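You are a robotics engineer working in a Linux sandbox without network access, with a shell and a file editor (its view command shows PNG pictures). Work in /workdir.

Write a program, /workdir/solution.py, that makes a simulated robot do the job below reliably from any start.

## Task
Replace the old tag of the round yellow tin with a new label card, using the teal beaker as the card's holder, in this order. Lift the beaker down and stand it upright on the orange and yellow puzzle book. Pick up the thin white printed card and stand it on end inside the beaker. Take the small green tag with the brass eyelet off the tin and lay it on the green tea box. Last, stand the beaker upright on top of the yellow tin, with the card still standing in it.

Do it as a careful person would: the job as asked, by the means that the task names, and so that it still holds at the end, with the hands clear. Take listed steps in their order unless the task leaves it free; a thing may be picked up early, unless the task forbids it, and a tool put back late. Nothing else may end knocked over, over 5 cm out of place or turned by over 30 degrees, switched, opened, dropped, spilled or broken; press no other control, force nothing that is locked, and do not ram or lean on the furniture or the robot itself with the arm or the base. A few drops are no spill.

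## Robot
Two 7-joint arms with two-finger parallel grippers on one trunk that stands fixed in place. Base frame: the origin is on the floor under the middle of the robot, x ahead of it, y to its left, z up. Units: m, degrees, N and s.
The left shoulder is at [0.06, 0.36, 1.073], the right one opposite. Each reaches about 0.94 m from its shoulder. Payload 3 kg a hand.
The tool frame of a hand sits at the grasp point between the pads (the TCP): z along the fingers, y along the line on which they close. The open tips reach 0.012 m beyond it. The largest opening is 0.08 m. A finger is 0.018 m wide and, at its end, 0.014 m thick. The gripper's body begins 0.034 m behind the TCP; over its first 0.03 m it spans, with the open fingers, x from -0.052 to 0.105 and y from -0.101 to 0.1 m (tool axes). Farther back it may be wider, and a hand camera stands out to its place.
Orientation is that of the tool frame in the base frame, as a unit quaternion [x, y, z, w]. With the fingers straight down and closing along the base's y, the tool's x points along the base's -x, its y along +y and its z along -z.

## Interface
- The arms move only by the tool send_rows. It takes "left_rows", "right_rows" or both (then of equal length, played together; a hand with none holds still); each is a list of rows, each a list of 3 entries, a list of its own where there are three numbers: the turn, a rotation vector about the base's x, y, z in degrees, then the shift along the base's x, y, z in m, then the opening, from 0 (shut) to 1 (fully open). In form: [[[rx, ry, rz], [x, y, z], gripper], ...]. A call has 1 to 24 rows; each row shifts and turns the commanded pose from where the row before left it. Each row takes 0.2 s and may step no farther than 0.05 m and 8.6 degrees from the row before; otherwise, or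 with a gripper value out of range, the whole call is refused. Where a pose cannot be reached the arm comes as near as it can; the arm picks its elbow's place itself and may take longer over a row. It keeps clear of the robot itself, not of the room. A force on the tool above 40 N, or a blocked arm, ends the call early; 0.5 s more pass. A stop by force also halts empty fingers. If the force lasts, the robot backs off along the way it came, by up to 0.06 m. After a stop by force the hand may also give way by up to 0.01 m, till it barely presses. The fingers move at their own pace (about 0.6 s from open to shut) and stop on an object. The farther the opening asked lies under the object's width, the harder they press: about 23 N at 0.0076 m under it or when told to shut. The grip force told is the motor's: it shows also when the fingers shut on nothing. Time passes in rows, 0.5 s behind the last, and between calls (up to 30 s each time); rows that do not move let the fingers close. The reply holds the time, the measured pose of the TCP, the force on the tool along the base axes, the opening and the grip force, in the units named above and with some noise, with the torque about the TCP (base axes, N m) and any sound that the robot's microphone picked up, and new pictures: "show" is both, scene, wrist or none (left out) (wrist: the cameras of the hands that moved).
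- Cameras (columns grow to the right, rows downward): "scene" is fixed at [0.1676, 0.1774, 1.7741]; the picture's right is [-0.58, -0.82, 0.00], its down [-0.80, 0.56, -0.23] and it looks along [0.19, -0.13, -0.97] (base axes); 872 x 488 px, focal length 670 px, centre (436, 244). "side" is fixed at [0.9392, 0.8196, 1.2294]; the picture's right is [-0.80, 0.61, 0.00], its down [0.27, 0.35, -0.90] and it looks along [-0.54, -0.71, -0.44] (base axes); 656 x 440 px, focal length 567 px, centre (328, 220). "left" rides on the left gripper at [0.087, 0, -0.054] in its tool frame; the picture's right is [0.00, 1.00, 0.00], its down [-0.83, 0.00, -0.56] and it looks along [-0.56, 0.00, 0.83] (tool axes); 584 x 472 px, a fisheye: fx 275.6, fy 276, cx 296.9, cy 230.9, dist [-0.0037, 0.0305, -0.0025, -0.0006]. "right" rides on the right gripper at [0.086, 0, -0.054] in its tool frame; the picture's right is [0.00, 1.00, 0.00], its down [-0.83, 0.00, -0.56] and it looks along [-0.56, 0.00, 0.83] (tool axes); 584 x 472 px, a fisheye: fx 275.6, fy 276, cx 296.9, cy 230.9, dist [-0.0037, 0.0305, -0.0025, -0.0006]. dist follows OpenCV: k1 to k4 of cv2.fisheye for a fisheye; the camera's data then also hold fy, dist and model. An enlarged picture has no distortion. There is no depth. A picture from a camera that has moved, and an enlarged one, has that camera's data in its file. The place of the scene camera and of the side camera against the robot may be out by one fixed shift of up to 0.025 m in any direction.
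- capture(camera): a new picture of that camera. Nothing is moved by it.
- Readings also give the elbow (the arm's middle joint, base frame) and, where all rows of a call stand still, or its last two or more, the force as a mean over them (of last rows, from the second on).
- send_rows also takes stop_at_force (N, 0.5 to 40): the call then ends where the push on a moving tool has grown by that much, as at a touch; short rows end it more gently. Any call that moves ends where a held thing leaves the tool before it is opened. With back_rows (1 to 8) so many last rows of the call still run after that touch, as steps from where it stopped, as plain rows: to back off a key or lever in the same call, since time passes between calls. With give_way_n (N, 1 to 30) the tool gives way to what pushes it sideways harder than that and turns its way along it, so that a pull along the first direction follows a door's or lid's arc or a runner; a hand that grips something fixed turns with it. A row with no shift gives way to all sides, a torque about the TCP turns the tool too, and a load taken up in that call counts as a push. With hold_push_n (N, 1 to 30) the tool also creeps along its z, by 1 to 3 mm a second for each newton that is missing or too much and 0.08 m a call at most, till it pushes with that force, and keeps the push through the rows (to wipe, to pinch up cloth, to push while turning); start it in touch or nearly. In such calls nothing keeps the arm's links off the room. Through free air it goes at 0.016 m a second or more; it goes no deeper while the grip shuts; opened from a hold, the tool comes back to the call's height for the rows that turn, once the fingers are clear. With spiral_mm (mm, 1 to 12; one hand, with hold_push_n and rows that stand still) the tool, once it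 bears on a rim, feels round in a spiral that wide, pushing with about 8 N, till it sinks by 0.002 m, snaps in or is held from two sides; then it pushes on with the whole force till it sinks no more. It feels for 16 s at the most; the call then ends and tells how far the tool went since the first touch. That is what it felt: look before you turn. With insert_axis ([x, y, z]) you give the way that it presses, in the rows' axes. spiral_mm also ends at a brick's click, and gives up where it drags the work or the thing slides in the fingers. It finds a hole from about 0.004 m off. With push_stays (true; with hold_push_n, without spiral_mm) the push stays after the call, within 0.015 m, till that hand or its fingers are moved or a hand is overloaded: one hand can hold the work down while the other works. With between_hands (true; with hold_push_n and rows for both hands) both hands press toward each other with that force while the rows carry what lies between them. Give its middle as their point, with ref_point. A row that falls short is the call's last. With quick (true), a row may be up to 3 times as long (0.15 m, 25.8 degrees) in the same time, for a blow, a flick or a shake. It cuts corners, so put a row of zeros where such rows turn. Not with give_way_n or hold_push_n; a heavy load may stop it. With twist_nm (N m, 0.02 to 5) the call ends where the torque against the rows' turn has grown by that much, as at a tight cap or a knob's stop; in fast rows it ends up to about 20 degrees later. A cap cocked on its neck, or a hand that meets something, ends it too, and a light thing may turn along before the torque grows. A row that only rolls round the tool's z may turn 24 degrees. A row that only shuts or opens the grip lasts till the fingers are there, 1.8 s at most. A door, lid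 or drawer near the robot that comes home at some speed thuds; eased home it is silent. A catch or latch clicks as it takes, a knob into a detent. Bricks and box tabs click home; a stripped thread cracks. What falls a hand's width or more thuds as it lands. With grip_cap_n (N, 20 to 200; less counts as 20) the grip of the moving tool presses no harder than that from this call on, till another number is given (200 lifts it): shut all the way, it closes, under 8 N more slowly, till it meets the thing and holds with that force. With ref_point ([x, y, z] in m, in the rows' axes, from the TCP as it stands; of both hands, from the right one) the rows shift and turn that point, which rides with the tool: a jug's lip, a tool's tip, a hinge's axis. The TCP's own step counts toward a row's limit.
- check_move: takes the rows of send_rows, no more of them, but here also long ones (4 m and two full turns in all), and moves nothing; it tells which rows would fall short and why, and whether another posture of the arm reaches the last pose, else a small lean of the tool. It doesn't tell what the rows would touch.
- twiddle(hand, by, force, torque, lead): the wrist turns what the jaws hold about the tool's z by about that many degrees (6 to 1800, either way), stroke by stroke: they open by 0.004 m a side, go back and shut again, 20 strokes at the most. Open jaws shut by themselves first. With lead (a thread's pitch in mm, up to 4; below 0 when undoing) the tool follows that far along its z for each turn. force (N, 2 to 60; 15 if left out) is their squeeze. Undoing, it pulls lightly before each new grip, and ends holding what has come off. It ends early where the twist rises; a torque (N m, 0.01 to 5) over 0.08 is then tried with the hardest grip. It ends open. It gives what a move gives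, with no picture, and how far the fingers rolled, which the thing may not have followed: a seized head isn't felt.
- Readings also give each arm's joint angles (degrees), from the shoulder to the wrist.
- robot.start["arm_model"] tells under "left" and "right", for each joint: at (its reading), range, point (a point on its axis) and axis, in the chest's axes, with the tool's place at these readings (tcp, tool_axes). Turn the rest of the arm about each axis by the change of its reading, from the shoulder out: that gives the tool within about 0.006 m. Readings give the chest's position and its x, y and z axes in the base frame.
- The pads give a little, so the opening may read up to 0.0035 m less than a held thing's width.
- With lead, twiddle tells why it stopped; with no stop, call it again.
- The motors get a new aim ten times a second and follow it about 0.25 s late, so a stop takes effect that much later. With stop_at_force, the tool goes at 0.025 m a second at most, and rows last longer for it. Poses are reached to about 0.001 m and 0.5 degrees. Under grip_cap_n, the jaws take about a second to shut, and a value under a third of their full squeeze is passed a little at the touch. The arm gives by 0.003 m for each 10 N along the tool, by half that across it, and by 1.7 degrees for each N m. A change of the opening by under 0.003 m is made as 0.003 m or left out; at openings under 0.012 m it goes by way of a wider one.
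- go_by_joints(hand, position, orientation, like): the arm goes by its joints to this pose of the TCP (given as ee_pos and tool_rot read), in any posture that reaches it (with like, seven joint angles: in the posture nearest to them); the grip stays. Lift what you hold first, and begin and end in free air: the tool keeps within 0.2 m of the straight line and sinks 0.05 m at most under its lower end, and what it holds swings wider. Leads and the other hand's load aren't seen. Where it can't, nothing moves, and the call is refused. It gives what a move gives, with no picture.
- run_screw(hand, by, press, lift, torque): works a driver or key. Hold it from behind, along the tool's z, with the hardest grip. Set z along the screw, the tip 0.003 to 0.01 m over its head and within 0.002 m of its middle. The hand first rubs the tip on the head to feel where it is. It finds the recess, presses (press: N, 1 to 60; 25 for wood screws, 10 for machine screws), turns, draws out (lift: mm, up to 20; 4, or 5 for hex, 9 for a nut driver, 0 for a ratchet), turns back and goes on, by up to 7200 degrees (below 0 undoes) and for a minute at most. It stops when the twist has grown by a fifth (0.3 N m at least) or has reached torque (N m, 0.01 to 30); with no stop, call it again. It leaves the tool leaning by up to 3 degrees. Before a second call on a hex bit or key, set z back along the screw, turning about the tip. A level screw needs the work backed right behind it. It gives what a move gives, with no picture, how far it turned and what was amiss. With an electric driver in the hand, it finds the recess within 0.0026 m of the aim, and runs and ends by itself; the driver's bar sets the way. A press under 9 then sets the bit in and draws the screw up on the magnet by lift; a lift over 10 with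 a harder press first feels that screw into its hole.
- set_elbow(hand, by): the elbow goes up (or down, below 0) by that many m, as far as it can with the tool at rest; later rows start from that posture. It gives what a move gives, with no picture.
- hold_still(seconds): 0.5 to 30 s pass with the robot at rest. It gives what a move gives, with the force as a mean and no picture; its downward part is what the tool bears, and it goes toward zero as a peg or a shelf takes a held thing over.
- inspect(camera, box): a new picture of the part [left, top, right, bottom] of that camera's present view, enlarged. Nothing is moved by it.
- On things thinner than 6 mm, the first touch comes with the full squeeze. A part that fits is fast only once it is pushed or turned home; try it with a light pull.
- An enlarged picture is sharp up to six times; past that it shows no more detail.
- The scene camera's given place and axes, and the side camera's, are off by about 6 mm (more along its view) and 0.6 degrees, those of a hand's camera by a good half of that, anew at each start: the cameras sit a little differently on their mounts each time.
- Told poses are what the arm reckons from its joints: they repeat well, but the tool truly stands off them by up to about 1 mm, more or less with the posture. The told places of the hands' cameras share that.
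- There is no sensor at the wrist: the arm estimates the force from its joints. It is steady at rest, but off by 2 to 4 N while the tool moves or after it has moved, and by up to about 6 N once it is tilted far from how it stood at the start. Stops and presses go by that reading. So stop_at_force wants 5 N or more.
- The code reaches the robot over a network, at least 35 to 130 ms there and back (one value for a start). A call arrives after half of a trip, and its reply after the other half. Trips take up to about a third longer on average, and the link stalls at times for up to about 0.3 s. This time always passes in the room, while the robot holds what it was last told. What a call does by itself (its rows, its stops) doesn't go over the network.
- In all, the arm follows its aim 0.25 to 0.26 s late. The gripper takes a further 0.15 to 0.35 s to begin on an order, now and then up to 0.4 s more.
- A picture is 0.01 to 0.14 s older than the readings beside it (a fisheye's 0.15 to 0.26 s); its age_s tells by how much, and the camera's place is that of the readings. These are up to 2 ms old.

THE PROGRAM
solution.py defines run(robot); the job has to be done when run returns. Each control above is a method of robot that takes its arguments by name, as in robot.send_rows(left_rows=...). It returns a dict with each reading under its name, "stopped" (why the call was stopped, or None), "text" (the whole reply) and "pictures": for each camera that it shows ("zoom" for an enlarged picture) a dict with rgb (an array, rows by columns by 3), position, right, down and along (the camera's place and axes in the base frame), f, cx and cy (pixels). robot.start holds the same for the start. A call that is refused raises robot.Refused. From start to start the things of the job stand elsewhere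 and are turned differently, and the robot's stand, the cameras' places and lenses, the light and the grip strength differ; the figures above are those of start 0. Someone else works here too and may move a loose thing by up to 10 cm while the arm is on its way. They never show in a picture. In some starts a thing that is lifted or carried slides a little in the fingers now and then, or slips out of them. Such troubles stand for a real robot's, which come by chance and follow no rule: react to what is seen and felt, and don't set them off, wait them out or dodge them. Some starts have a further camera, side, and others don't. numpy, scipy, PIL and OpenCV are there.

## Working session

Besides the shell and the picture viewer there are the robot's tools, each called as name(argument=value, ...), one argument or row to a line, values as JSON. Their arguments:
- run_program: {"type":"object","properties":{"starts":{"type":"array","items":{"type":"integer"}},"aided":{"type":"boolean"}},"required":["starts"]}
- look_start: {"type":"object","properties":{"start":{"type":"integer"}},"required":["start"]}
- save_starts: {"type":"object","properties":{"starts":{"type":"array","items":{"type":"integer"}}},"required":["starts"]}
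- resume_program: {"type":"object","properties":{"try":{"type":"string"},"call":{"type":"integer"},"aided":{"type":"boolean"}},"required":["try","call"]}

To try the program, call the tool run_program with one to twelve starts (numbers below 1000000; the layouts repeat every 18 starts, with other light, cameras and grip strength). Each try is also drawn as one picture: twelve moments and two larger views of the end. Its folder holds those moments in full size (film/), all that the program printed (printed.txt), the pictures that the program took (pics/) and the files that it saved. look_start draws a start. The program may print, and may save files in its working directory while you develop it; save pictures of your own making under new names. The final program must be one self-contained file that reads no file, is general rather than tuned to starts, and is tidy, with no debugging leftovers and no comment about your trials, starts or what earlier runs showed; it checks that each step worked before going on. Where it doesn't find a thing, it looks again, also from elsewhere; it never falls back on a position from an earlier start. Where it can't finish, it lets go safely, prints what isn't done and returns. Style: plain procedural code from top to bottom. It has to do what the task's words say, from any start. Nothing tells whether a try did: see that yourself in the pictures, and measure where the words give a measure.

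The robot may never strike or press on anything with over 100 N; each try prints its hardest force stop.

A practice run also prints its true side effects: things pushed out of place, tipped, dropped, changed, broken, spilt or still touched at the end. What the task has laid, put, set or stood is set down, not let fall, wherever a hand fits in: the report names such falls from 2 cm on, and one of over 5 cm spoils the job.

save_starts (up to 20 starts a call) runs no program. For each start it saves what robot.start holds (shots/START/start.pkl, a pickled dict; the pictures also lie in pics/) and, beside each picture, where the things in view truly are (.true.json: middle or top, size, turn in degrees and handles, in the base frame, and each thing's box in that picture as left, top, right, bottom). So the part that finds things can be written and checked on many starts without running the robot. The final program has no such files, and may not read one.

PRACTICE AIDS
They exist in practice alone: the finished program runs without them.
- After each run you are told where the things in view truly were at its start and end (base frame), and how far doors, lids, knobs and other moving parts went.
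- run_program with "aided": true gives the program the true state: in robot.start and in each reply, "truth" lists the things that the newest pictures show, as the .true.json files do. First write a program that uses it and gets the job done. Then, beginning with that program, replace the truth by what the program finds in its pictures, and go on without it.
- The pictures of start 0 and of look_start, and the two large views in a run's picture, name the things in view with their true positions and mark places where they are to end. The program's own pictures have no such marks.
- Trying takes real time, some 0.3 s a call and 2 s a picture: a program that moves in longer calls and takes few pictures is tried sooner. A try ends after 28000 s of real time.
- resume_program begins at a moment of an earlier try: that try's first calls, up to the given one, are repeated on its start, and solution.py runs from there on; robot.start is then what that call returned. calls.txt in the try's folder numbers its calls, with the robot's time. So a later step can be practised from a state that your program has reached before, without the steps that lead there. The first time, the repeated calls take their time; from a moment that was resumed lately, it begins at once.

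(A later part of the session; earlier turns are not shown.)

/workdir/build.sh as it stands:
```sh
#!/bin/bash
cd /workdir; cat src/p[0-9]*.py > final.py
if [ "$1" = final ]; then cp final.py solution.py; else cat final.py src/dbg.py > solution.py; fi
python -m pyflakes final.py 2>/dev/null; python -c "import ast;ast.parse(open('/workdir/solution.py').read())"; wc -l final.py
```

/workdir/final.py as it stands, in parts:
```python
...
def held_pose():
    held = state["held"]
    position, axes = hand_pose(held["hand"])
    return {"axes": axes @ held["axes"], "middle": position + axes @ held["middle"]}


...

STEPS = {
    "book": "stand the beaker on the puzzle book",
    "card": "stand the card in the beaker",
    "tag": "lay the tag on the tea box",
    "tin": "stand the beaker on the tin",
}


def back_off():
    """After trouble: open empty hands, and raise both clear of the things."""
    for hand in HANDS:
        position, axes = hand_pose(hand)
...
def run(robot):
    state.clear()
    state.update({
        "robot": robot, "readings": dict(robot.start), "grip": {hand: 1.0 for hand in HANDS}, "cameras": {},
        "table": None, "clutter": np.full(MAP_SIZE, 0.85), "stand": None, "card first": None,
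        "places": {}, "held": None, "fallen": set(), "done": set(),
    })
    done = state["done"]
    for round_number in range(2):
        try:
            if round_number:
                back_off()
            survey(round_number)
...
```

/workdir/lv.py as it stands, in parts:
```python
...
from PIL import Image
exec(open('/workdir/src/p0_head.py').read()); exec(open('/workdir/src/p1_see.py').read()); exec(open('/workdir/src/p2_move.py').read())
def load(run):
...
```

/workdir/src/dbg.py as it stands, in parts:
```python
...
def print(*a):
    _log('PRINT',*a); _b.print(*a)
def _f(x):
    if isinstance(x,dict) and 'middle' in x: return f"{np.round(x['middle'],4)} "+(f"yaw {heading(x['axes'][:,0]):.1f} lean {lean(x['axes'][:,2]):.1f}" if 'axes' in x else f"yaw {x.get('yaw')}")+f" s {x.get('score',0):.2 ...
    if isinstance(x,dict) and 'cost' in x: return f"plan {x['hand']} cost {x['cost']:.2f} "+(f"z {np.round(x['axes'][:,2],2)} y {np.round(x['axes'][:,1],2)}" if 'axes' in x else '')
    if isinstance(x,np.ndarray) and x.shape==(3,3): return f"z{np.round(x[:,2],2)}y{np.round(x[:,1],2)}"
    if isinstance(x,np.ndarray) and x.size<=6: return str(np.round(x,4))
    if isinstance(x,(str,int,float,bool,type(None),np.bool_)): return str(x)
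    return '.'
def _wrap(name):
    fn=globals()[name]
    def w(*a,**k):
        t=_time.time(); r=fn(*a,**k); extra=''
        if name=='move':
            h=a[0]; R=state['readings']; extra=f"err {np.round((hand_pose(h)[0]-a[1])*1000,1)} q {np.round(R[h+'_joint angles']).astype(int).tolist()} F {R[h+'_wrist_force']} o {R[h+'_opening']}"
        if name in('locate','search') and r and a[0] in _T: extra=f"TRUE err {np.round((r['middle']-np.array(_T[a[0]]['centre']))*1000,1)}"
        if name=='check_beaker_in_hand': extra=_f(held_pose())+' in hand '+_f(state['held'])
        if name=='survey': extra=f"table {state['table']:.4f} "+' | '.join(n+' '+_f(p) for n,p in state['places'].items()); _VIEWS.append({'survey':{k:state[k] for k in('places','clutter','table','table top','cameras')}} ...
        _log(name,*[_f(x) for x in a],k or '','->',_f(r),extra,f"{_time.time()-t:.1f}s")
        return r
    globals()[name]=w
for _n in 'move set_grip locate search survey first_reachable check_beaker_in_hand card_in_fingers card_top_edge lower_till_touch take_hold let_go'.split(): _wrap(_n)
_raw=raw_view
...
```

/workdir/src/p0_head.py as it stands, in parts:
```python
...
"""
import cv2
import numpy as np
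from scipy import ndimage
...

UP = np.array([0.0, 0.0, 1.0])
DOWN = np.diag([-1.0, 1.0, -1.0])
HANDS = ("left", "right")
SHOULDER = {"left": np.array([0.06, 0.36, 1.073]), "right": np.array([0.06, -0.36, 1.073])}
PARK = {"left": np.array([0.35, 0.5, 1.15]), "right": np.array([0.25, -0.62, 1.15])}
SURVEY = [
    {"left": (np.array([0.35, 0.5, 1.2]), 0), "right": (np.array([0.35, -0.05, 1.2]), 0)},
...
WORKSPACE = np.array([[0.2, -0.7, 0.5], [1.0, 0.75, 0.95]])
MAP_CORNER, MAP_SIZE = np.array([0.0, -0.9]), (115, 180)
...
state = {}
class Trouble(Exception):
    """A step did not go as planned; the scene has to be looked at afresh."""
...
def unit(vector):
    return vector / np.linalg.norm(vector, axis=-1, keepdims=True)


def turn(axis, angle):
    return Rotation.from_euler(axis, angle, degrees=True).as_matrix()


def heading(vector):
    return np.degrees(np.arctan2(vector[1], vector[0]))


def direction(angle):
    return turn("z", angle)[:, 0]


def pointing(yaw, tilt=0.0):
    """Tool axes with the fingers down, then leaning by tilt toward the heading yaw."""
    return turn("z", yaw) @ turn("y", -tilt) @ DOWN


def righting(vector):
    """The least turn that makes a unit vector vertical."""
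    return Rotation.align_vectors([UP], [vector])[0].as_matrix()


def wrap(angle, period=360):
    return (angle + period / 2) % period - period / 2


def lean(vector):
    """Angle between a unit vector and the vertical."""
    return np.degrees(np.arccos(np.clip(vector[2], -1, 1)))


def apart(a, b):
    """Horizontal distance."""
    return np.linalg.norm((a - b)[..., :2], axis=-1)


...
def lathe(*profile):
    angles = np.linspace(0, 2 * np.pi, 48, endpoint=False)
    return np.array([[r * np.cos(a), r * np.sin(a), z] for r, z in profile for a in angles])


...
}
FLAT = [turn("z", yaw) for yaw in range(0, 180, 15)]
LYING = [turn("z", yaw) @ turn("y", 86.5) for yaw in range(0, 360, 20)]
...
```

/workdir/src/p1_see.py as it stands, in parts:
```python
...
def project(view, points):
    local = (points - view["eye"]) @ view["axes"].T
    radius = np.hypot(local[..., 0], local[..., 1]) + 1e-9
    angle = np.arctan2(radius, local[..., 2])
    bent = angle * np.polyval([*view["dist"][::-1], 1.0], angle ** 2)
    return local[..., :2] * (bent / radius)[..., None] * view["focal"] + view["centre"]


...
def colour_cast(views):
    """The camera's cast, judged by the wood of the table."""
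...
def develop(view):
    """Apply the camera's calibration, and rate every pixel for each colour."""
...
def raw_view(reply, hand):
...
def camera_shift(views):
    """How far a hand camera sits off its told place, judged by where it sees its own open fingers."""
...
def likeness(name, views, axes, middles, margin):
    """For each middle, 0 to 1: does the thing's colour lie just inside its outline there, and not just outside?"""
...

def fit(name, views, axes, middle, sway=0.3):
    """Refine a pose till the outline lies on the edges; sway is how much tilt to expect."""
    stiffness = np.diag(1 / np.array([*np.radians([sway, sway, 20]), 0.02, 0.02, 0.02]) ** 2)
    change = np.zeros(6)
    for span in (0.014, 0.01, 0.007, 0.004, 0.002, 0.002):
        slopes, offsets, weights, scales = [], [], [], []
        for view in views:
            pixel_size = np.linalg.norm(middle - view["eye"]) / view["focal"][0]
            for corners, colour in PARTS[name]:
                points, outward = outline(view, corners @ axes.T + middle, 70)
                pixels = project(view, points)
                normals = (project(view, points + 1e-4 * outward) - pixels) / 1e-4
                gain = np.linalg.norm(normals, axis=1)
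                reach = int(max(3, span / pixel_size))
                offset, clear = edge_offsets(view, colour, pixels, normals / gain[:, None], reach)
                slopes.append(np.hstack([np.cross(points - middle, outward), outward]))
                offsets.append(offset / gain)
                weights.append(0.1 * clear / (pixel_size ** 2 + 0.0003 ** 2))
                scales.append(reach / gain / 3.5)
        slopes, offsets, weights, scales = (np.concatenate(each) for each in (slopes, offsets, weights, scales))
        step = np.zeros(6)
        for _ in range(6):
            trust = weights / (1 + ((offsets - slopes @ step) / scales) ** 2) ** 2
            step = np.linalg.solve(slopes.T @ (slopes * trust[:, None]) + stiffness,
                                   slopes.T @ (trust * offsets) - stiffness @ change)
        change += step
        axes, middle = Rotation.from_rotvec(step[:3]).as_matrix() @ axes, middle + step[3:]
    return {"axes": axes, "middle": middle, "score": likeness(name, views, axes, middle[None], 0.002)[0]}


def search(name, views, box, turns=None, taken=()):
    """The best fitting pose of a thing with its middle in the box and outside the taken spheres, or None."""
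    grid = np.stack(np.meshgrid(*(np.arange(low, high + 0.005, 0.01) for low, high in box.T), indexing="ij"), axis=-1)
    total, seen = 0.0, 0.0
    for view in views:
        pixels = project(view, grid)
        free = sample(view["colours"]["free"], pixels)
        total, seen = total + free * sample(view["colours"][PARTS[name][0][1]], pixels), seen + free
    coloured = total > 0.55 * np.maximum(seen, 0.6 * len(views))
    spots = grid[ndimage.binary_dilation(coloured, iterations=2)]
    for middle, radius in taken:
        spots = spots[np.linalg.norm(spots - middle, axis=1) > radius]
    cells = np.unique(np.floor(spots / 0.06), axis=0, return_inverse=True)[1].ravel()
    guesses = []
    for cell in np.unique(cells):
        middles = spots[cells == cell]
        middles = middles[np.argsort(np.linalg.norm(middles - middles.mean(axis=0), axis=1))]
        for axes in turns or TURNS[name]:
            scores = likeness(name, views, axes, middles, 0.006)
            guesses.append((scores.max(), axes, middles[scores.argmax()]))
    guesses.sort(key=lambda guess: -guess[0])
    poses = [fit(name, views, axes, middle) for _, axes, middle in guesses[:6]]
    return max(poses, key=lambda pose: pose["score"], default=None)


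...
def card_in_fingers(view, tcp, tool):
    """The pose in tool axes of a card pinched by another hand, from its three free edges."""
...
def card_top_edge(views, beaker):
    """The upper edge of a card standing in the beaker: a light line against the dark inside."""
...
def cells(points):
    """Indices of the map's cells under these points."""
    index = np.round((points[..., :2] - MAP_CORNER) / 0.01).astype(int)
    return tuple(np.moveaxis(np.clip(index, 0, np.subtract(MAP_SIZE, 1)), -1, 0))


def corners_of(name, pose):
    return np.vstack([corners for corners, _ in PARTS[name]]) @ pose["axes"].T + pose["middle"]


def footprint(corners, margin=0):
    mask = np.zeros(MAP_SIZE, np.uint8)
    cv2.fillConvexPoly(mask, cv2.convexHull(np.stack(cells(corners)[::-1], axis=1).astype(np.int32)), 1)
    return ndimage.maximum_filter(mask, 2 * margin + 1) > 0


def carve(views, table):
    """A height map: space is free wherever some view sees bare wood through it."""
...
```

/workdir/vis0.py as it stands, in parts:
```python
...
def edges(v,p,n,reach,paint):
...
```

View /workdir/v/a.png

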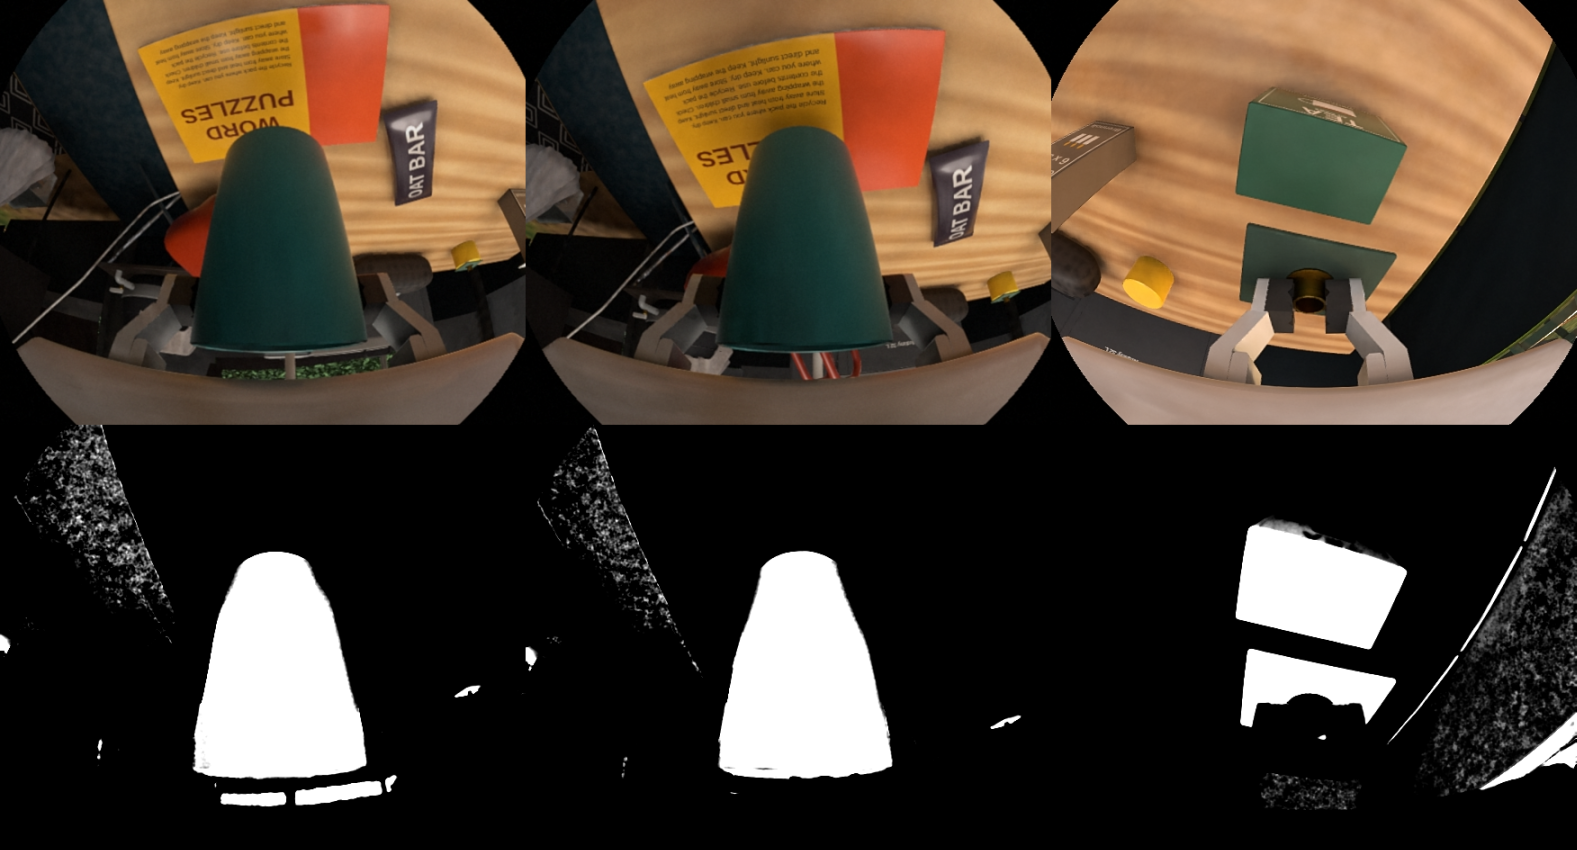

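```bash
cd /workdir && ls dev; for r in 004_start3 004_start7 004_start11 005_start23 006_start47 006_start43; do echo == $r; cut -c1-200 runs/$r/printed.txt | head -40; done | head -150
```

```text
aid1.py
aid2.py
aid3.py
aid4.py
base.py
quiet.py
== 004_start3
move right [ 0.25 -0.65  1.15] t 3.8
move left [0.48  0.345 0.868] t 5.9
move left [0.48  0.345 0.828] t 6.9
move left [0.48  0.345 0.788] t 8.0
grip left 0.0 0.0689 40.4 [-3.2, -0.1, 2.0] None
      ~ beaker [0.48, 0.346, 0.866] -90.0 0 rel [[1, -1, -34]] open 0.0689 0.0801
move left [0.48  0.345 0.9  ] t 11.5
      ~ beaker [0.374, -0.307, 0.866] -152.0 1 rel [[0, -1, -34]] open 0.0689 0.0801
move left [ 0.373 -0.304  0.9  ] t 16.6
      ~ beaker [0.372, -0.305, 0.713] -152.0 1 rel [[0, -1, -33]] open 0.0689 0.0801
move left [ 0.373 -0.304  0.746] t 18.8
      ~ beaker [0.373, -0.305, 0.688] -152.0 0 rel [[0, -1, -34]] open 0.0689 0.0801
STOP stopped in row 9 (left hand): the force on the tool changed by as much as was asked; the commanded pose now lies on the row's line, as far along as the tool got
move left [ 0.373 -0.304  0.713] t 21.3
grip left 1.0 0.0799 0.0 [-0.9, 0.6, 1.5] None
move left [ 0.373 -0.304  0.842] t 23.8
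move left [0.45 0.4  1.05] t 28.9
move right [ 0.45 -0.2   1.05] t 32.3
move right [0.53 0.04 0.91] t 35.3
move right [0.53 0.04 0.76] t 37.6
move right [0.53 0.08 0.76] t 39.2
grip right 0.0 0.0007 41.5 [-0.4, 0.1, 0.4] None
      ~ card [0.53, 0.125, 0.79] -90.0 0 rel [[0, 44, 0]] open 0.0799 0.0007
move right [0.53 0.08 0.79] t 41.7
      ~ card [0.531, 0.125, 0.91] -90.0 0 rel [[1, 44, 0]] open 0.0799 0.0007
move right [0.53 0.08 0.91] t 43.7
      ~ card [0.373, -0.304, 0.83] 22.0 90 rel [[0, 0, -44]] open 0.0799 0.0007
move right [ 0.373 -0.305  0.874] t 46.9
      ~ card [0.374, -0.305, 0.8] -135.0 90 rel [[1, 0, -44]] open 0.0799 0.0007
move right [ 0.373 -0.305  0.844] t 47.7
      ~ card [0.373, -0.305, 0.709] 11.0 90 rel [[0, 0, -44]] open 0.0799 0.0007
move right [ 0.373 -0.305  0.753] t 52.0
      ~ card [0.373, -0.305, 0.693] 124.0 90 rel [[1, 0, -60]] open 0.0799 0.0073
grip right 0.1 0.0073 0.1 [-2.0, -0.3, 1.2] None
move right [ 0.372 -0.305  0.873] t 54.8
move right [ 0.25 -0.65  1.15] t 57.9
move left [0.745 0.151 0.819] t 61.7
move left [0.745 0.151 0.729] t 63.5
move left [0.745 0.151 0.699] t 65.2
grip left 0.0 0.0129 41.3 [-2.9, 0.9, 1.3] None
== 004_start7
move right [ 0.25 -0.65  1.15] t 4.8
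move left [0.48  0.295 0.868] t 6.7
move left [0.48  0.295 0.828] t 7.8
move left [0.48  0.295 0.788] t 8.8
grip left 0.0 0.0679 22.7 [1.0, -0.9, -0.1] None
      ~ beaker [0.479, 0.294, 0.867] -90.0 0 rel [[0, -1, -33]] open 0.0679 0.0799
move left [0.48  0.295 0.9  ] t 12.4
      ~ beaker [0.373, -0.354, 0.867] -148.0 1 rel [[-1, 0, -33]] open 0.0679 0.0799
move left [ 0.373 -0.354  0.9  ] t 17.5
      ~ beaker [0.373, -0.354, 0.713] -148.0 0 rel [[-1, 0, -33]] open 0.0679 0.0799
move left [ 0.373 -0.354  0.746] t 19.7
      ~ beaker [0.372, -0.354, 0.688] -147.0 0 rel [[-1, 0, -33]] open 0.0679 0.0799
STOP stopped in row 9 (left hand): the force on the tool changed by as much as was asked; the commanded pose now lies on the row's line, as far along as the tool got
move left [ 0.373 -0.354  0.713] t 22.3
grip left 1.0 0.0797 0.3 [1.7, 0.6, -0.3] None
move left [ 0.373 -0.354  0.841] t 24.8
move left [0.45 0.4  1.05] t 29.5
move right [ 0.45 -0.2   1.05] t 33.5
move right [ 0.53 -0.01  0.91] t 36.6
move right [ 0.53 -0.01  0.76] t 38.9
move right [0.53 0.03 0.76] t 40.3
grip right 0.0 0.0007 22.8 [2.1, -3.5, 0.8] None
      ~ card [0.532, 0.074, 0.791] -91.0 0 rel [[2, 44, 1]] open 0.0797 0.0007
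move right [0.53 0.03 0.79] t 43.0
      ~ card [0.53, 0.076, 0.912] -90.0 0 rel [[1, 45, 2]] open 0.0797 0.0007
move right [0.53 0.03 0.91] t 45.1
      ~ card [0.371, -0.354, 0.829] 4.0 90 rel [[-1, 0, -46]] open 0.0797 0.0007
move right [ 0.372 -0.354  0.874] t 48.4
      ~ card [0.371, -0.353, 0.798] -1.0 90 rel [[-1, 1, -47]] open 0.0797 0.0007
move right [ 0.372 -0.354  0.844] t 49.3
      ~ beaker [0.369, -0.354, 0.688] -147.0 0 rel [[-3, 0, -64]] open 0.0797 0.0007
      ~ card [0.371, -0.353, 0.705] -1.0 90 rel [[-1, 1, -46]] open 0.0797 0.0007
move right [ 0.372 -0.354  0.753] t 53.7
      ~ card [0.371, -0.354, 0.693] -10.0 89 rel [[-1, 0, -59]] open 0.0797 0.0074
grip right 0.1 0.0074 0.0 [0.5, -0.9, 1.9] None
move right [ 0.372 -0.354  0.872] t 56.8
move right [ 0.25 -0.65  1.15] t 60.5
move left [0.745 0.101 0.819] t 64.3
move left [0.745 0.101 0.729] t 66.7
move left [0.745 0.101 0.699] t 67.8
== 004_start11
move right [ 0.25 -0.65  1.15] t 3.9
move left [0.48  0.345 0.868] t 5.6
move left [0.48  0.345 0.828] t 6.6
move left [0.48  0.345 0.788] t 7.8
grip left 0.0 0.0686 36.7 [1.6, -1.3, 0.3] None
      ~ beaker [0.481, 0.344, 0.857] -89.0 0 rel [[1, 0, -43]] open 0.0697 0.0799
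move left [0.48  0.345 0.9  ] t 11.3
      ~ beaker [0.373, -0.303, 0.858] -152.0 0 rel [[0, 0, -42]] open 0.0697 0.0799
move left [ 0.373 -0.304  0.9  ] t 16.3
      ~ beaker [0.371, -0.305, 0.703] -152.0 1 rel [[0, -1, -43]] open 0.0697 0.0799
move left [ 0.373 -0.304  0.746] t 18.6
      ~ beaker [0.373, -0.305, 0.688] -152.0 0 rel [[0, -1, -43]] open 0.0697 0.0799
STOP stopped in row 6 (left hand): the force on the tool changed by as much as was asked; the commanded pose now lies on the row's line, as far along as the tool got
move left [ 0.373 -0.304  0.713] t 20.4
grip left 1.0 0.0797 0.0 [1.9, -1.3, 1.1] None
move left [ 0.373 -0.304  0.851] t 22.8
move left [0.45 0.4  1.05] t 27.2
move right [ 0.45 -0.2   1.05] t 30.4
move right [0.53 0.04 0.91] t 33.4
move right [0.53 0.04 0.76] t 35.6
move right [0.53 0.08 0.76] t 37.2
grip right 0.0 0.0005 35.8 [-3.5, 2.9, 2.0] None
      ~ card [0.531, 0.124, 0.79] -90.0 0 rel [[1, 44, 0]] open 0.0797 0.0005
move right [0.53 0.08 0.79] t 39.9
      ~ card [0.529, 0.126, 0.91] -90.0 1 rel [[0, 44, 0]] open 0.0797 0.0005
move right [0.53 0.08 0.91] t 41.9
      ~ card [0.373, -0.304, 0.83] -63.0 90 rel [[0, 1, -44]] open 0.0797 0.0005
move right [ 0.373 -0.305  0.874] t 45.7
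      ~ card [0.373, -0.305, 0.801] -72.0 90 rel [[0, 1, -44]] open 0.0797 0.0005
move right [ 0.373 -0.305  0.844] t 46.5
      ~ card [0.373, -0.304, 0.709] -44.0 90 rel [[-1, 0, -44]] open 0.0797 0.0005
move right [ 0.373 -0.305  0.753] t 51.6
      ~ card [0.373, -0.305, 0.693] -74.0 89 rel [[-1, 0, -60]] open 0.0797 0.0073
grip right 0.1 0.0073 0.2 [-1.7, 2.7, -0.2] None
move right [ 0.374 -0.305  0.873] t 55.1
move right [ 0.25 -0.65  1.15] t 58.2
move left [0.745 0.151 0.819] t 61.2
move left [0.745 0.151 0.729] t 62.8
move left [0.745 0.151 0.699] t 63.8
grip left 0.0 0.013 35.7 [0.3, -0.5, 0.6] None
== 005_start23
== 006_start47
== 006_start43
```

```bash
cd /workdir && python - <<'EOF'
import re
p='src/p1_see.py'; s=open(p).read()
s=s.replace('''def fit(name, views, axes, middle, sway=0.3):
    """Refine a pose till the outline lies on the edges; sway is how much tilt to expect."""
    stiffness = np.diag(1 / np.array([*np.radians([sway, sway, 20]), 0.02, 0.02, 0.02]) ** 2)
''','''def fit(name, views, axes, middle, keep_level=False):
    """Shift a pose, and turn it about the vertical, till the outline lies on the edges."""
    stiffness = np.diag(1 / np.array([*np.radians([0.3, 0.3, 20]), 0.02, 0.02, 1e-5 if keep_level else 0.02]) ** 2)
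''')
s=s.replace('''    """The best fitting pose of a thing with its middle in the box and outside the taken spheres, or None."""
''','''    """The best fitting pose of a thing with its middle in the box and outside the taken spheres, or None.

    A box without height fixes the thing's level.
    """
''')
s=s.replace("poses = [fit(name, views, axes, middle) for _, axes, middle in guesses[:6]]","poses = [fit(name, views, axes, middle, box[0, 2] == box[1, 2]) for _, axes, middle in guesses[:6]]")
open(p,'w').write(s)
p='src/p0_head.py'; s=open(p).read()
s=s.replace('''FLAT = [turn''','''ON_TABLE = {"book": 0.0045, "tin": 0.025, "tea box": 0.0375}  # how high their middles are
TAG_BASE = 0.0017  # from the middle of the tag's plate down to what it lies on
FLAT = [turn''')
open(p,'w').write(s)
EOF
cat > src/p2_move.py <<'EOF'

def height_map(skip=None):
    """The clutter, with the things of the job where they were last seen."""
    heights = state["clutter"].copy()
    for name, pose in state["places"].items():
        corners = corners_of(name, pose)
        under = footprint(corners)
        if name != skip:
            heights[under] = np.maximum(heights[under], corners[:, 2].max())
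    return ndimage.maximum_filter(heights, 3)


def hand_points(opening=None):
    """Points on the underside of the hand in tool axes; with the fingers, if their opening is given."""
    body = np.mgrid[-0.05:0.051:0.02, -0.1:0.101:0.02, -0.064:-0.033:0.03].reshape(3, -1).T
    camera = np.mgrid[0.065:0.106:0.02, -0.04:0.041:0.02, -0.084:-0.033:0.05].reshape(3, -1).T
    parts = [body, camera, lathe((0.055, -0.1), (0.06, -0.16), (0.06, -0.22))[::4]]
    if opening is not None:
        parts.append([[x, side * (opening / 2 + y), z] for x in (-0.009, 0.009) for side in (-1, 1)
                      for y, z in ((0, 0.011), (0.014, 0.011), (0.027, -0.022))])
    return np.vstack(parts)


def clearance(heights, points, position, axes):
    """By how much the lowest of these tool points clears what lies under it."""
    world = points @ axes.T + position
    return (world[:, 2] - heights[cells(world)]).min()


def crowding(heights, position, axes):
    """A cost that grows as the hand's body comes near to things, and is prohibitive where it would hit them."""
    room = clearance(heights, hand_points(), position, axes)
    return 200 * max(0.0, 0.015 - room) + 2000 * max(0.0, -0.01 - room)


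# ---------------------------------------------------------------- moving

def hand_pose(hand):
    readings = state["readings"]
    return np.array(readings[hand + "_ee_pos"]), Rotation.from_quat(readings[hand + "_tool_rot"]).as_matrix()


def opening_of(hand):
    return state["readings"][hand + "_opening"]


def holds(hand):
    return bool(state["held"]) and state["held"]["hand"] == hand


def other(hand):
    return HANDS[hand == "left"]


def azimuth(hand, point):
    return heading(point - SHOULDER[hand])


def stretch(hand, *points):
    """A cost for points that are awkwardly near to the shoulder or far from it."""
    return max(abs(apart(point, SHOULDER[hand]) - 0.58) for point in points)


def row(hand, start, goal, share=1.0):
    spin = Rotation.from_matrix(goal[1] @ start[1].T).as_rotvec(degrees=True)
    return [(spin * share).tolist(), ((goal[0] - start[0]) * share).tolist(), state["grip"][hand]]


def still(hand, count):
    return [[[0, 0, 0], [0, 0, 0], state["grip"][hand]]] * count


def rows_through(hand, poses, step):
    rows = []
    for start, goal in zip([hand_pose(hand)] + poses, poses):
        spin, shift, _ = row(hand, start, goal)
        count = int(np.ceil(max(np.linalg.norm(shift) / step, np.linalg.norm(spin) / 7, 0.5)))
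        rows += [row(hand, start, goal, 1 / count)] * count
    return rows


def play(rows, **options):
    """Send each hand's rows; returns the last reply. Any stop but a touch that was asked for is trouble."""
    length = max(len(each) for each in rows.values())
    rows = {hand: each + still(hand, length - len(each)) for hand, each in rows.items()}
    for first in range(0, length, 24):
        reply = state["robot"].send_rows(**{hand + "_rows": each[first:first + 24] for hand, each in rows.items()}, **options)
        state["readings"].update(reply)
        stopped, held = reply["stopped"] or "", state["held"]
        if held and ("left the tool" in stopped or opening_of(held["hand"]) < held["width"] - 0.006):
            lose_grip()
        if "stop_at_force" in options and "force" in stopped:
            break
        if stopped:
            raise Trouble(stopped)
    return reply


def move(hand, position, axes=None, step=0.035, feel=None):
    """A straight move. With feel (N) it ends at a touch, and tells whether there was one."""
    goal = position, hand_pose(hand)[1] if axes is None else axes
    options = {"stop_at_force": feel} if feel else {}
    for _ in range(2):
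        if play({hand: rows_through(hand, [goal], step)}, **options)["stopped"]:
            return True
        if is_at(hand, goal):
            return False
    raise Trouble(f"the {hand} hand cannot reach {np.round(position, 3)}")


def is_at(hand, pose):
    spin, shift, _ = row(hand, hand_pose(hand), pose)
    return np.linalg.norm(shift) < 0.005 and np.linalg.norm(spin) < 2.5


def shift_hand(hand, by, **options):
    return move(hand, hand_pose(hand)[0] + by, **options)


def travel(hand, position, axes):
    """Go to a pose, passing above everything on the way. A load is carried no higher than it has to be."""
    start, start_axes = hand_pose(hand)
    points = hand_points(opening_of(hand))
    if holds(hand):
        points = np.vstack([points, corners_of(state["held"]["name"], state["held"])])
    spin = Rotation.from_matrix(axes @ start_axes.T).as_rotvec()
    count = int(max(apart(start, position) / 0.013, np.degrees(np.linalg.norm(spin)) / 3.3) / 2 + 1) * 2
    shares = np.linspace(0, 1, count + 1)[:, None]
    spots, turns = start + shares * (position - start), Rotation.from_rotvec(shares * spin).as_matrix() @ start_axes
    heights = height_map()
    levels = [0.025 - clearance(heights, points, spot * [1, 1, 0], each) for spot, each in zip(spots, turns)]
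    levels = ndimage.maximum_filter1d(levels, 5)
    if not holds(hand):
        levels = np.maximum(levels, spots[:, 2])
    levels[[0, -1]] = np.maximum(levels[[0, -1]], spots[[0, -1], 2])
    spots[:, 2] = (levels - 0.012 * count * abs(shares - shares.T)).max(axis=1)
    if spots[0, 2] > start[2] + 0.002:
        move(hand, spots[0])
    play({hand: rows_through(hand, list(zip(spots[2::2], turns[2::2])), 0.04)})
    for goal in (spots[-1], position):
        if not is_at(hand, (goal, axes)):
            move(hand, goal, axes)


def reachable(hand, poses):
    path = [hand_pose(hand)] + poses
    try:
        reply = state["robot"].check_move(**{hand + "_rows": [row(hand, a, b) for a, b in zip(path, path[1:])]})
    except state["robot"].Refused:
        return False
    return "every row is in reach" in reply["text"]


def first_reachable(options, what):
    """Of plans with a cost, a hand and poses, the cheapest that the arm can follow."""
    for plan in sorted(options, key=lambda plan: plan["cost"])[:80]:
        if plan["cost"] < 25 and reachable(plan["hand"], plan["poses"]):
            return plan
    raise Trouble(f"no hand can get at the {what}")


def park(*hands):
    """Raise each hand, and bring it out of the way in an easy posture."""
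    for hand in hands:
        position, axes = hand_pose(hand)
        if is_at(hand, (PARK[hand], DOWN)):
            continue
        if position[2] < 1.0:
            inward = max(0.0, apart(position, SHOULDER[hand]) - 0.7) * direction(azimuth(hand, position))
            play({hand: rows_through(hand, [(np.r_[position[:2] - inward[:2], 1.02], axes)], 0.04)})
        try:
            state["readings"].update(state["robot"].go_by_joints(
                hand=hand, position=PARK[hand].tolist(), orientation=[0, 1, 0, 0], like=EASY_POSTURE[hand]))
        except state["robot"].Refused:
            travel(hand, PARK[hand], DOWN)


def set_grip(hand, opening):
    """Returns how far the fingers stand apart afterwards."""
    state["grip"][hand] = opening / 0.08
    play({hand: still(hand, 1)})
    return opening_of(hand)


def take_hold(hand, name):
    position, axes = hand_pose(hand)
    pose = state["places"].pop(name)
    state["held"] = {"hand": hand, "name": name, "from": (position, axes), "width": opening_of(hand),
                     "axes": axes.T @ pose["axes"], "middle": (pose["middle"] - position) @ axes}


def let_go(opening):
    held, state["held"] = state["held"], None
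    position, axes = hand_pose(held["hand"])
    state["places"][held["name"]] = {"axes": axes @ held["axes"], "middle": position + axes @ held["middle"]}
    state["fallen"].discard(held["name"])
    set_grip(held["hand"], opening)


def lose_grip():
    name, state["held"] = state["held"]["name"], None
    state["fallen"].add(name)
    raise Trouble(f"the {name} slipped out of the fingers")


def lower_till_touch(hand, position, axes, slack):
    """Set the load down where the hand would be at this position; tells whether it met something there.

    The load may have slid down in the fingers by up to slack.
    """
    move(hand, position + (slack + 0.003) * UP, axes)
    last = np.inf
    while move(hand, position - 0.01 * UP, axes, step=0.002, feel=6):
        height = hand_pose(hand)[0][2] - position[2]
        if height < 0.003 or last - height < 0.0015:
            return height < slack
        last = height
    return False


# ---------------------------------------------------------------- looking

def look(hand):
    view = develop(raw_view(play({hand: still(hand, 3)}, show="wrist"), hand))
    if holds(hand):
        pixels = project(view, corners_of(state["held"]["name"], state["held"]) @ view["tool"].T + view["tcp"])
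        hidden = cv2.fillConvexPoly(np.zeros(view["rgb"].shape[:2], np.uint8), cv2.convexHull(pixels.astype(np.int32)), 1)
        view["colours"]["free"] *= ndimage.maximum_filter(hidden, 13) == 0
    return view


def around(middle, reach, height):
    return np.array([middle - [reach, reach, height], middle + [reach, reach, height]])


def locate(name, views):
    """Find a thing again in close views, near where it was last seen; tells whether it has stayed there."""
    last = place_of(name)
    model, turns, reach = name, None, 0.12
    if name == "beaker":
        turns = [np.eye(3)] if upright(last) else LYING
    if name == "tag" and lies_on_tea_box(0.06):
        model, reach = "eyelet", 0.03
    keep_level = model in ON_TABLE or model == "eyelet"
    pose = search(model, views[-1:], around(last["middle"], reach, 0.0 if keep_level else 0.02), turns)
    if not pose or pose["score"] < 0.45:
        raise Trouble(f"the {name} is not where it was")
    if len(views) > 1 and likeness(model, views[:1], pose["axes"], pose["middle"][None], 0.005)[0] > 0.45:
        pose = fit(model, views, pose["axes"], pose["middle"], keep_level)
    state["places"][name] = pose
    return np.linalg.norm(pose["middle"] - last["middle"]) < 0.02


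def survey_views(round_number):
    """Pictures of the whole table from high up, from new places each round."""
    aside = 0.05 * np.array([(0, 0, 0), (1, 1, 0), (-1, -1, 0)][round_number % 3])
    views = []
    park(*HANDS)
    state["grip"] = {hand: 1.0 for hand in HANDS}
    for stop in SURVEY:
        play({hand: rows_through(hand, [(position + aside, pointing(0, tilt))], 0.04) for hand, (position, tilt) in stop.items()})
        reply = play({hand: still(hand, 3) for hand in HANDS}, show="wrist")
        views += [raw_view(reply, hand) for hand in HANDS]
    for hand in HANDS:
        if hand not in state["cameras"]:
            own = [view for view in views if view["hand"] == hand]
            state["cameras"][hand] = camera_shift(own), colour_cast(own)
    park(*HANDS)
    return [develop(view) for view in views]


def survey(round_number):
    """Find all things of the job anew, and map what stands round them."""
    views = survey_views(round_number)
    places = {}

    def find(name, low, high, least, turns=None, taken=()):
        box = np.array([[*WORKSPACE[0, :2], low], [*WORKSPACE[1, :2], high]])
        pose = search(name, views, box, turns, [(places[each]["middle"], radius) for each, radius in taken if each in places])
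        if pose and pose["score"] > max(least, places.get(name, {"score": 0})["score"]):
            places[name] = pose

    if state["table"] is None:
        find("book", *WORKSPACE[:, 2], 0.5)
        if "book" not in places:
            raise Trouble("the book is not to be seen")
        state["table"] = places.pop("book")["middle"][2] - ON_TABLE["book"]
    table = state["table"]
    for name, height in ON_TABLE.items():
        find(name, table + height, table + height, 0.4, taken=[("book", 0.1)])
    find("beaker", table + 0.04, table + 0.14, 0.45, [np.eye(3)], [("tea box", 0.055)])
    find("beaker", table + 0.02, table + 0.05, 0.5, LYING, [("tea box", 0.06)])
    find("card", table - 0.005, table + 0.2, 0.8)
    find("tag", table - 0.005, table + 0.1, 0.6, taken=[("tea box", 0.065)])
    state["places"] = places
    if "tag" not in places and "tea box" in places:
        find_tag_on_tea_box(views, 0.4)
    clutter, state["table top"] = carve(views, table)
    for name, pose in places.items():
        corners = corners_of(name, pose)
        near = footprint(corners, 2 if name in ("book", "tea box", "beaker") else 1)
        clutter[near] = np.minimum(clutter[near], table if name != "card" else corners[:, 2].min())
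        if name == "card" and pose["middle"][2] > table + 0.03:
            state["stand"] = corners
    if state["stand"] is not None:
        clutter[footprint(state["stand"])] = state["stand"][:, 2].min()
    state["clutter"] = clutter


def find_tag_on_tea_box(views, least):
    """Green on green, the tag shows by its eyelet alone."""
    eyelet = search("eyelet", views, around(top_of("tea box") + TAG_BASE * UP, 0.05, 0.0))
    state["places"].pop("tag", None)
    if eyelet and eyelet["score"] > least:
        state["places"]["tag"] = eyelet


def place_of(name):
    if name not in state["places"]:
        raise Trouble(f"the {name} is not to be seen")
    return state["places"][name]


def top_of(name):
    pose = place_of(name)
    return np.r_[pose["middle"][:2], corners_of(name, pose)[:, 2].max()]


def upright(pose):
    return lean(pose["axes"][:, 2]) < 12


def rests_on(name, height, support, within):
    """Is the thing's middle that high above the support's top, and within that distance of its middle?"""
    if name not in state["places"] or support not in state["places"]:
        return False
    middle, top = place_of(name)["middle"], top_of(support)
    return abs(middle[2] - height - top[2]) < 0.015 and apart(middle, top) < within


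def stands_on(support, within):
    return rests_on("beaker", 0.05, support, within) and upright(place_of("beaker"))


def lies_on_tea_box(within):
    return rests_on("tag", TAG_BASE, "tea box", within)
EOF
cat > src/p3_steps.py <<'EOF'


# ---------------------------------------------------------------- the beaker

def beaker_grasp(beaker):
    """Where the pads take the standing beaker: just under the rim, with room above it for the card."""
    return beaker["middle"] + (0.037 if "card" in state["done"] else 0.033) * UP


def pick_beaker(support):
    for _ in range(4):
        beaker, heights = place_of("beaker"), height_map("beaker")
        grasp = beaker_grasp(beaker)
        goal = top_of(support) + grasp - beaker["middle"] + 0.05 * UP
        options = []
        for hand, tilt, swing in product(HANDS, (20, 30, 8), (0, 30, -30, 60, -60, 90, -90)):
            axes, goal_axes = pointing(azimuth(hand, grasp) + swing, tilt), pointing(azimuth(hand, goal), tilt)
            options.append({
                "hand": hand, "axes": axes,
                "poses": [(grasp + 0.15 * UP, axes), (grasp, axes), (goal + 0.05 * UP, goal_axes), (goal - 0.01 * UP, goal_axes)],
                "cost": abs(tilt - 20) / 10 + abs(swing) / 40 + crowding(heights, grasp, axes) + stretch(hand, grasp, goal)})
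        plan = first_reachable(options, "beaker")
        hand, axes = plan["hand"], plan["axes"]
        park(other(hand))
        set_grip(hand, 0.08)
        travel(hand, grasp + 0.15 * UP, axes)
        far = look(hand)
        if locate("beaker", [far]):
            move(hand, beaker_grasp(place_of("beaker")) + 0.045 * UP, axes)
            if locate("beaker", [far, look(hand)]):
                break
    else:
        raise Trouble("the beaker does not stay where it is")
    if move(hand, beaker_grasp(place_of("beaker")), axes, step=0.005, feel=8):
        raise Trouble("the hand met something on its way down to the beaker")
    if not 0.058 < set_grip(hand, 0) < 0.075:
        raise Trouble("the fingers did not close on the beaker")
    take_hold(hand, "beaker")


def pose_to_stand_beaker(spot):
    """The hand's pose that has the held beaker upright with its foot on the spot."""
    held = state["held"]
    axis = held["axes"][:, 2]
    axes = pointing(azimuth(held["hand"], spot), lean(axis * [1, 1, -1]) * -np.sign(axis[0]))
    axes = righting(axes @ axis) @ axes
    return spot + 0.05 * UP - axes @ held["middle"], axes


def stand_beaker_on(support):
    pick_beaker(support)
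    hand = state["held"]["hand"]
    for _ in range(4):
        position, axes = pose_to_stand_beaker(top_of(support))
        travel(hand, position + 0.05 * UP, axes)
        if locate(support, [look(hand)]) and lower_till_touch(hand, *pose_to_stand_beaker(top_of(support)), 0.026):
            break
    else:
        raise Trouble(f"the beaker found no footing on the {support}")
    let_go(0.08)
    shift_hand(hand, 0.14 * UP)
    view = look(hand)
    locate("beaker", [view])
    locate(support, [view])
    if not stands_on(support, FOOTING[support]):
        raise Trouble(f"the beaker does not stand well on the {support}")
    if "card" in state["done"] and card_top_edge([view], place_of("beaker"))["score"] < 1.2:
        state["done"].remove("card")
        raise Trouble("the card is not to be seen in the beaker")


# ---------------------------------------------------------------- the card

def level_hand(along, side):
    """Tool axes with the fingers along a level direction, closing up and down."""
    return np.column_stack([np.cross(side * UP, along), side * UP, along])


def pinch_card_end(card, hand, axes, overhang):
    """Pinch the end that sticks out, draw the card further out, and take it again deep between the pads."""
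    along = axes[:, 2]
    grasp = card["middle"] - 0.0465 * along + 0.0005 * UP
    draw = np.clip(0.0305 - overhang, 0.0, 0.018)
    move(hand, grasp - 0.025 * along, axes)
    if draw > 0.003:
        move(hand, grasp, axes, step=0.008)
        set_grip(hand, 0)
        move(hand, grasp + 0.002 * UP, axes)
        move(hand, grasp + 0.002 * UP - draw * along, axes, step=0.006)
        grasp, card["middle"] = grasp - draw * along, card["middle"] - draw * along
        move(hand, grasp, axes)
        set_grip(hand, 0.02)
    move(hand, grasp + 0.018 * along, axes, step=0.008)
    set_grip(hand, 0)


def pick_card():
    for _ in range(4):
        card, heights, rim = place_of("card"), height_map("card"), top_of("beaker")
        options = []
        for hand, end, side in product(HANDS, (1, -1), (1, -1)):
            along = end * unit(card["axes"][:, 0] * [1, 1, 0])
            axes, grasp = level_hand(along, side), card["middle"] - 0.0465 * along
            above = pointing(azimuth(hand, card["middle"]))
            options.append({
                "hand": hand, "axes": axes, "above": above,
                "poses": [(card["middle"] + 0.15 * UP, above), (grasp - 0.03 * along + 0.17 * UP, axes),
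                          (grasp - 0.03 * along, axes), (grasp, axes), (grasp + 0.12 * UP, axes),
                          (rim + 0.09 * UP, pointing(azimuth(hand, rim)))],
                "cost": Rotation.from_matrix(axes @ above.T).magnitude() + apart(rim, SHOULDER[hand])
                + crowding(heights, grasp - 0.03 * along, axes)})
        plan = first_reachable(options, "card")
        hand = plan["hand"]
        park(other(hand))
        set_grip(hand, 0.02)
        travel(hand, card["middle"] + 0.15 * UP + 0.03 * direction(azimuth(hand, card["middle"])), plan["above"])
        far = look(hand)
        if not locate("card", [far]):
            continue
        card = place_of("card")
        along = unit(card["axes"][:, 0] * [1, 1, 0]) * np.sign(card["axes"][:, 0] @ plan["axes"][:, 2])
        axes = level_hand(along, np.sign(plan["axes"][2, 1]))
        move(hand, card["middle"] - 0.0765 * along + 0.17 * UP, axes)
        move(hand, card["middle"] - 0.0765 * along + 0.04 * UP, axes)
        near = look(hand)
        card = fit("card", [far, near], card["axes"], card["middle"])
        if likeness("card", [near], card["axes"], card["middle"][None], 0.002)[0] > 0.5:
            break
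        shift_hand(hand, 0.13 * UP)
    else:
        raise Trouble("the card does not stay where it is")
    state["places"]["card"] = card
    if state["card first"] is None or apart(card["middle"], state["card first"]) > 0.03:
        state["card first"] = card["middle"]
    pinch_card_end(card, hand, axes, 0.0125 + (state["card first"] - card["middle"]) @ along)
    take_hold(hand, "card")
    shift_hand(hand, 0.02 * UP, step=0.01)


def helper_pose(hand, rim):
    """From where this hand's camera sees the beaker's mouth and a card above it."""
    yaw = azimuth(hand, rim)
    return rim - 0.27 * direction(yaw) + 0.17 * UP, pointing(yaw, 25)


def put_card_in_beaker():
    pick_card()
    hand = state["held"]["hand"]
    helper = other(hand)
    for _ in range(5):
        rim = top_of("beaker")
        axes = pointing(azimuth(hand, rim) + wrap(azimuth(helper, rim) + 90 - azimuth(hand, rim), 180))
        travel(hand, rim + 0.1 * UP, axes)
        if not locate("beaker", [look(hand)]):
            park(helper)
            continue
        middle, rim = place_of("beaker")["middle"], top_of("beaker")
        travel(helper, *helper_pose(helper, rim))
        beside = look(helper)
        error = middle - fit("beaker", [beside], np.eye(3), middle)["middle"]
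        sight = unit(middle - beside["eye"])
        if np.linalg.norm(error) > 0.015:
            continue
        beside["eye"] = beside["eye"] + error - sight * (error @ sight)
        card = card_in_fingers(beside, *hand_pose(hand))
        if card["score"] < 0.78:
            lose_grip()
        axes = righting(-axes @ card["axes"][:, 2]) @ axes
        position = rim + (0.0425 - 0.073) * UP - axes @ card["middle"]
        move(hand, position + 0.083 * UP, axes)
        if not move(hand, position, axes, step=0.005, feel=5) or hand_pose(hand)[0][2] < position[2] + 0.015:
            break
    else:
        raise Trouble("the card does not go into the beaker")
    let_go(0.008)
    del state["places"]["card"]
    shift_hand(hand, 0.04 * UP, step=0.01)
    shift_hand(hand, 0.1 * UP)
    view = look(hand)
    locate("beaker", [view])
    if card_top_edge([view], place_of("beaker"))["score"] < 1.2:
        raise Trouble("the card is not to be seen in the beaker")


# ---------------------------------------------------------------- the tag

def pick_tag():
    for _ in range(4):
        heights = height_map("tag")
        grasp, goal = place_of("tag")["middle"] + 0.0152 * UP, top_of("tea box") + 0.017 * UP
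        options = []
        for hand, tilt, swing in product(HANDS, (0, 6, 11), range(-180, 180, 15)):
            axes, goal_axes = pointing(azimuth(hand, grasp) + swing, tilt), pointing(azimuth(hand, goal), tilt)
            options.append({
                "hand": hand, "axes": axes,
                "poses": [(grasp + 0.13 * UP, axes), (grasp, axes), (goal + 0.08 * UP, goal_axes), (goal - 0.01 * UP, goal_axes)],
                "cost": tilt / 10 + abs(swing) / 60 + crowding(heights, grasp, axes) + stretch(hand, grasp, goal)})
        plan = first_reachable(options, "tag")
        hand, axes = plan["hand"], plan["axes"]
        park(other(hand))
        set_grip(hand, 0.032)
        travel(hand, grasp + 0.13 * UP, axes)
        far = look(hand)
        if locate("tag", [far]):
            move(hand, place_of("tag")["middle"] + 0.05 * UP, axes)
            if locate("tag", [far, look(hand)]):
                break
    else:
        raise Trouble("the tag does not stay where it is")
    grasp = place_of("tag")["middle"] + 0.0152 * UP
    move(hand, grasp + 0.014 * UP, axes)
    if move(hand, grasp, axes, step=0.002, feel=6) and hand_pose(hand)[0][2] > grasp[2] + 0.004:
        raise Trouble("the hand met something on its way down to the tag")
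    if not 0.008 < set_grip(hand, 0) < 0.018:
        raise Trouble("the fingers did not close on the eyelet")
    take_hold(hand, "tag")


def pose_to_lay_tag():
    """The hand's pose that has the held tag flat on the middle of the tea box, squared with it."""
    held, top = state["held"], top_of("tea box")
    axes = held["from"][1]
    axes = turn("z", azimuth(held["hand"], top) - heading(axes[:, 1]) + 90) @ axes
    axes = turn("z", wrap(heading(place_of("tea box")["axes"][:, 0]) - heading(axes @ held["axes"][:, 0]), 90)) @ axes
    return top + TAG_BASE * UP - axes @ held["middle"], axes


def lay_tag_on_tea_box():
    pick_tag()
    hand = state["held"]["hand"]
    for _ in range(4):
        position, axes = pose_to_lay_tag()
        travel(hand, position + 0.05 * UP + 0.02 * direction(azimuth(hand, position)), axes)
        if locate("tea box", [look(hand)]) and lower_till_touch(hand, *pose_to_lay_tag(), 0.013):
            break
    else:
        raise Trouble("the tag found no footing on the tea box")
    shift_hand(hand, 0.0005 * UP)
    let_go(0.03)
    shift_hand(hand, 0.1 * UP)
    find_tag_on_tea_box([look(hand)], 0.6)
    if not lies_on_tea_box(0.02):
        raise Trouble("the tag does not lie on the tea box")


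# ---------------------------------------------------------------- the job

def put_back():
    """Set the held thing down again where it was taken from."""
    held = state["held"]
    position, axes = held["from"]
    travel(held["hand"], position + 0.03 * UP, axes)
    lower_till_touch(held["hand"], position, axes, 0.026)
    let_go(min(0.08, held["width"] + 0.018))


def back_off():
    """After trouble: put down what is held, and bring both hands out from among the things."""
    if state["held"]:
        put_back()
    for hand in HANDS:
        position, axes = hand_pose(hand)
        if position[2] < state["clutter"].min() + 0.3:
            set_grip(hand, min(0.08, opening_of(hand) + 0.012))
            if abs(axes[2, 2]) < 0.5:
                shift_hand(hand, -0.035 * axes[:, 2])
            shift_hand(hand, 0.08 * UP)


def review():
    """Take back the steps that the survey shows to be undone."""
    done, places = state["done"], state["places"]
    if "card" in places:
        done -= {"card", "tin"}
    if "tag" in places and not lies_on_tea_box(0.03):
        done -= {"tag"}
    if "beaker" in places and not stands_on("tin", 0.03):
        done -= {"tin"}
    if "beaker" in places and "card" not in done and not stands_on("book", 0.06):
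        done -= {"book", "tin"}


def run(robot):
    state.clear()
    state.update({
        "robot": robot, "readings": dict(robot.start), "grip": {hand: 1.0 for hand in HANDS}, "cameras": {},
        "table": None, "clutter": np.full(MAP_SIZE, 0.85), "stand": None, "card first": None,
        "places": {}, "held": None, "fallen": set(), "done": set(),
    })
    done = state["done"]
    for round_number in range(ROUNDS):
        try:
            back_off()
            survey(round_number)
            review()
            if len(done) == len(STEPS):
                break
            for step in STEPS:
                if step not in done:
                    if step == "card":
                        put_card_in_beaker()
                    elif step == "tag":
                        lay_tag_on_tea_box()
                    else:
                        stand_beaker_on(step)
                    done.add(step)
                    park(*HANDS)
        except Trouble as trouble:
            print("Trouble:", trouble)
    for step, words in STEPS.items():
        if step not in done:
            print("Not done:", words)
EOF
python - <<'EOF'
p='/workdir/src/p0_head.py'; s=open(p).read()
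s=s.replace('''import cv2
''','''from itertools import product

import cv2
''')
s=s.replace('''UP = np.array([0.0, 0.0, 1.0])
''','''STEPS = {
    "book": "stand the beaker on the puzzle book",
    "card": "stand the card in the beaker",
    "tag": "lay the tag on the tea box",
    "tin": "stand the beaker on the tin",
}
ROUNDS = 4  # how often the table is surveyed at the most
FOOTING = {"book": 0.04, "tin": 0.012}  # how far off their middles the beaker may stand

UP = np.array([0.0, 0.0, 1.0])
''')
s=s.replace('''SURVEY = [''','''EASY_POSTURE = {"left": [-20, -45, 0, 146, 0, 79, -20], "right": [-50, -45, 0, 146, 0, 79, -50]}
SURVEY = [''')
s=s.replace('np.full(MAP_SIZE, 0.85)','np.full(MAP_SIZE, 0.85)')
open(p,'w').write(s)
p='/workdir/src/dbg.py'; s=open(p).read()
s=s.replace("if name in('locate','search') and r and a[0] in _T: extra=f\"TRUE err {np.round((r['middle']-np.array(_T[a[0]]['centre']))*1000,1)}\"",
"if name=='locate': extra=_f(state['places'][a[0]])+_err(a[0],state['places'][a[0]])\n        if name=='search' and r: extra=_err(a[0],r)")
s=s.replace("if name=='move':","if name in('move','travel','park'):").replace("extra=f\"err {np.round((hand_pose(h)[0]-a[1])*1000,1)} q","extra=f\"at {np.round(hand_pose(h)[0],4)} q")
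s=s.replace("        if name=='check_beaker_in_hand': extra=_f(held_pose())+' in hand '+_f(state['held'])\n","")
s=s.replace("'move set_grip locate search survey first_reachable check_beaker_in_hand ","'move travel park set_grip locate search survey first_reachable ")
s=s.replace("def _wrap(name):","""def _err(n,p):
    n='tag' if n=='eyelet' else n
    if n not in _T: return ''
    return f" TRUE err {np.round((p['middle']-np.array(_T[n]['centre'])+[0,0,.0053*(n=='tag')])*1000,1)}"
def _wrap(name):""")
s=s.replace("if isinstance(x,np.ndarray) and x.size<=6:","if isinstance(x,np.ndarray) and x.size<=3:")
open(p,'w').write(s)
EOF
sed -i 's/"clutter": np.full(MAP_SIZE, 0.85)/"clutter": np.full(MAP_SIZE, ROBOT_DECK[1])/' src/p3_steps.py
sed -i 's/if position\[2\] < state\["clutter"\].min() + 0.3:/if position[2] < 0.95:/' src/p3_steps.py
./build.sh
```

```text
1075 final.py
```

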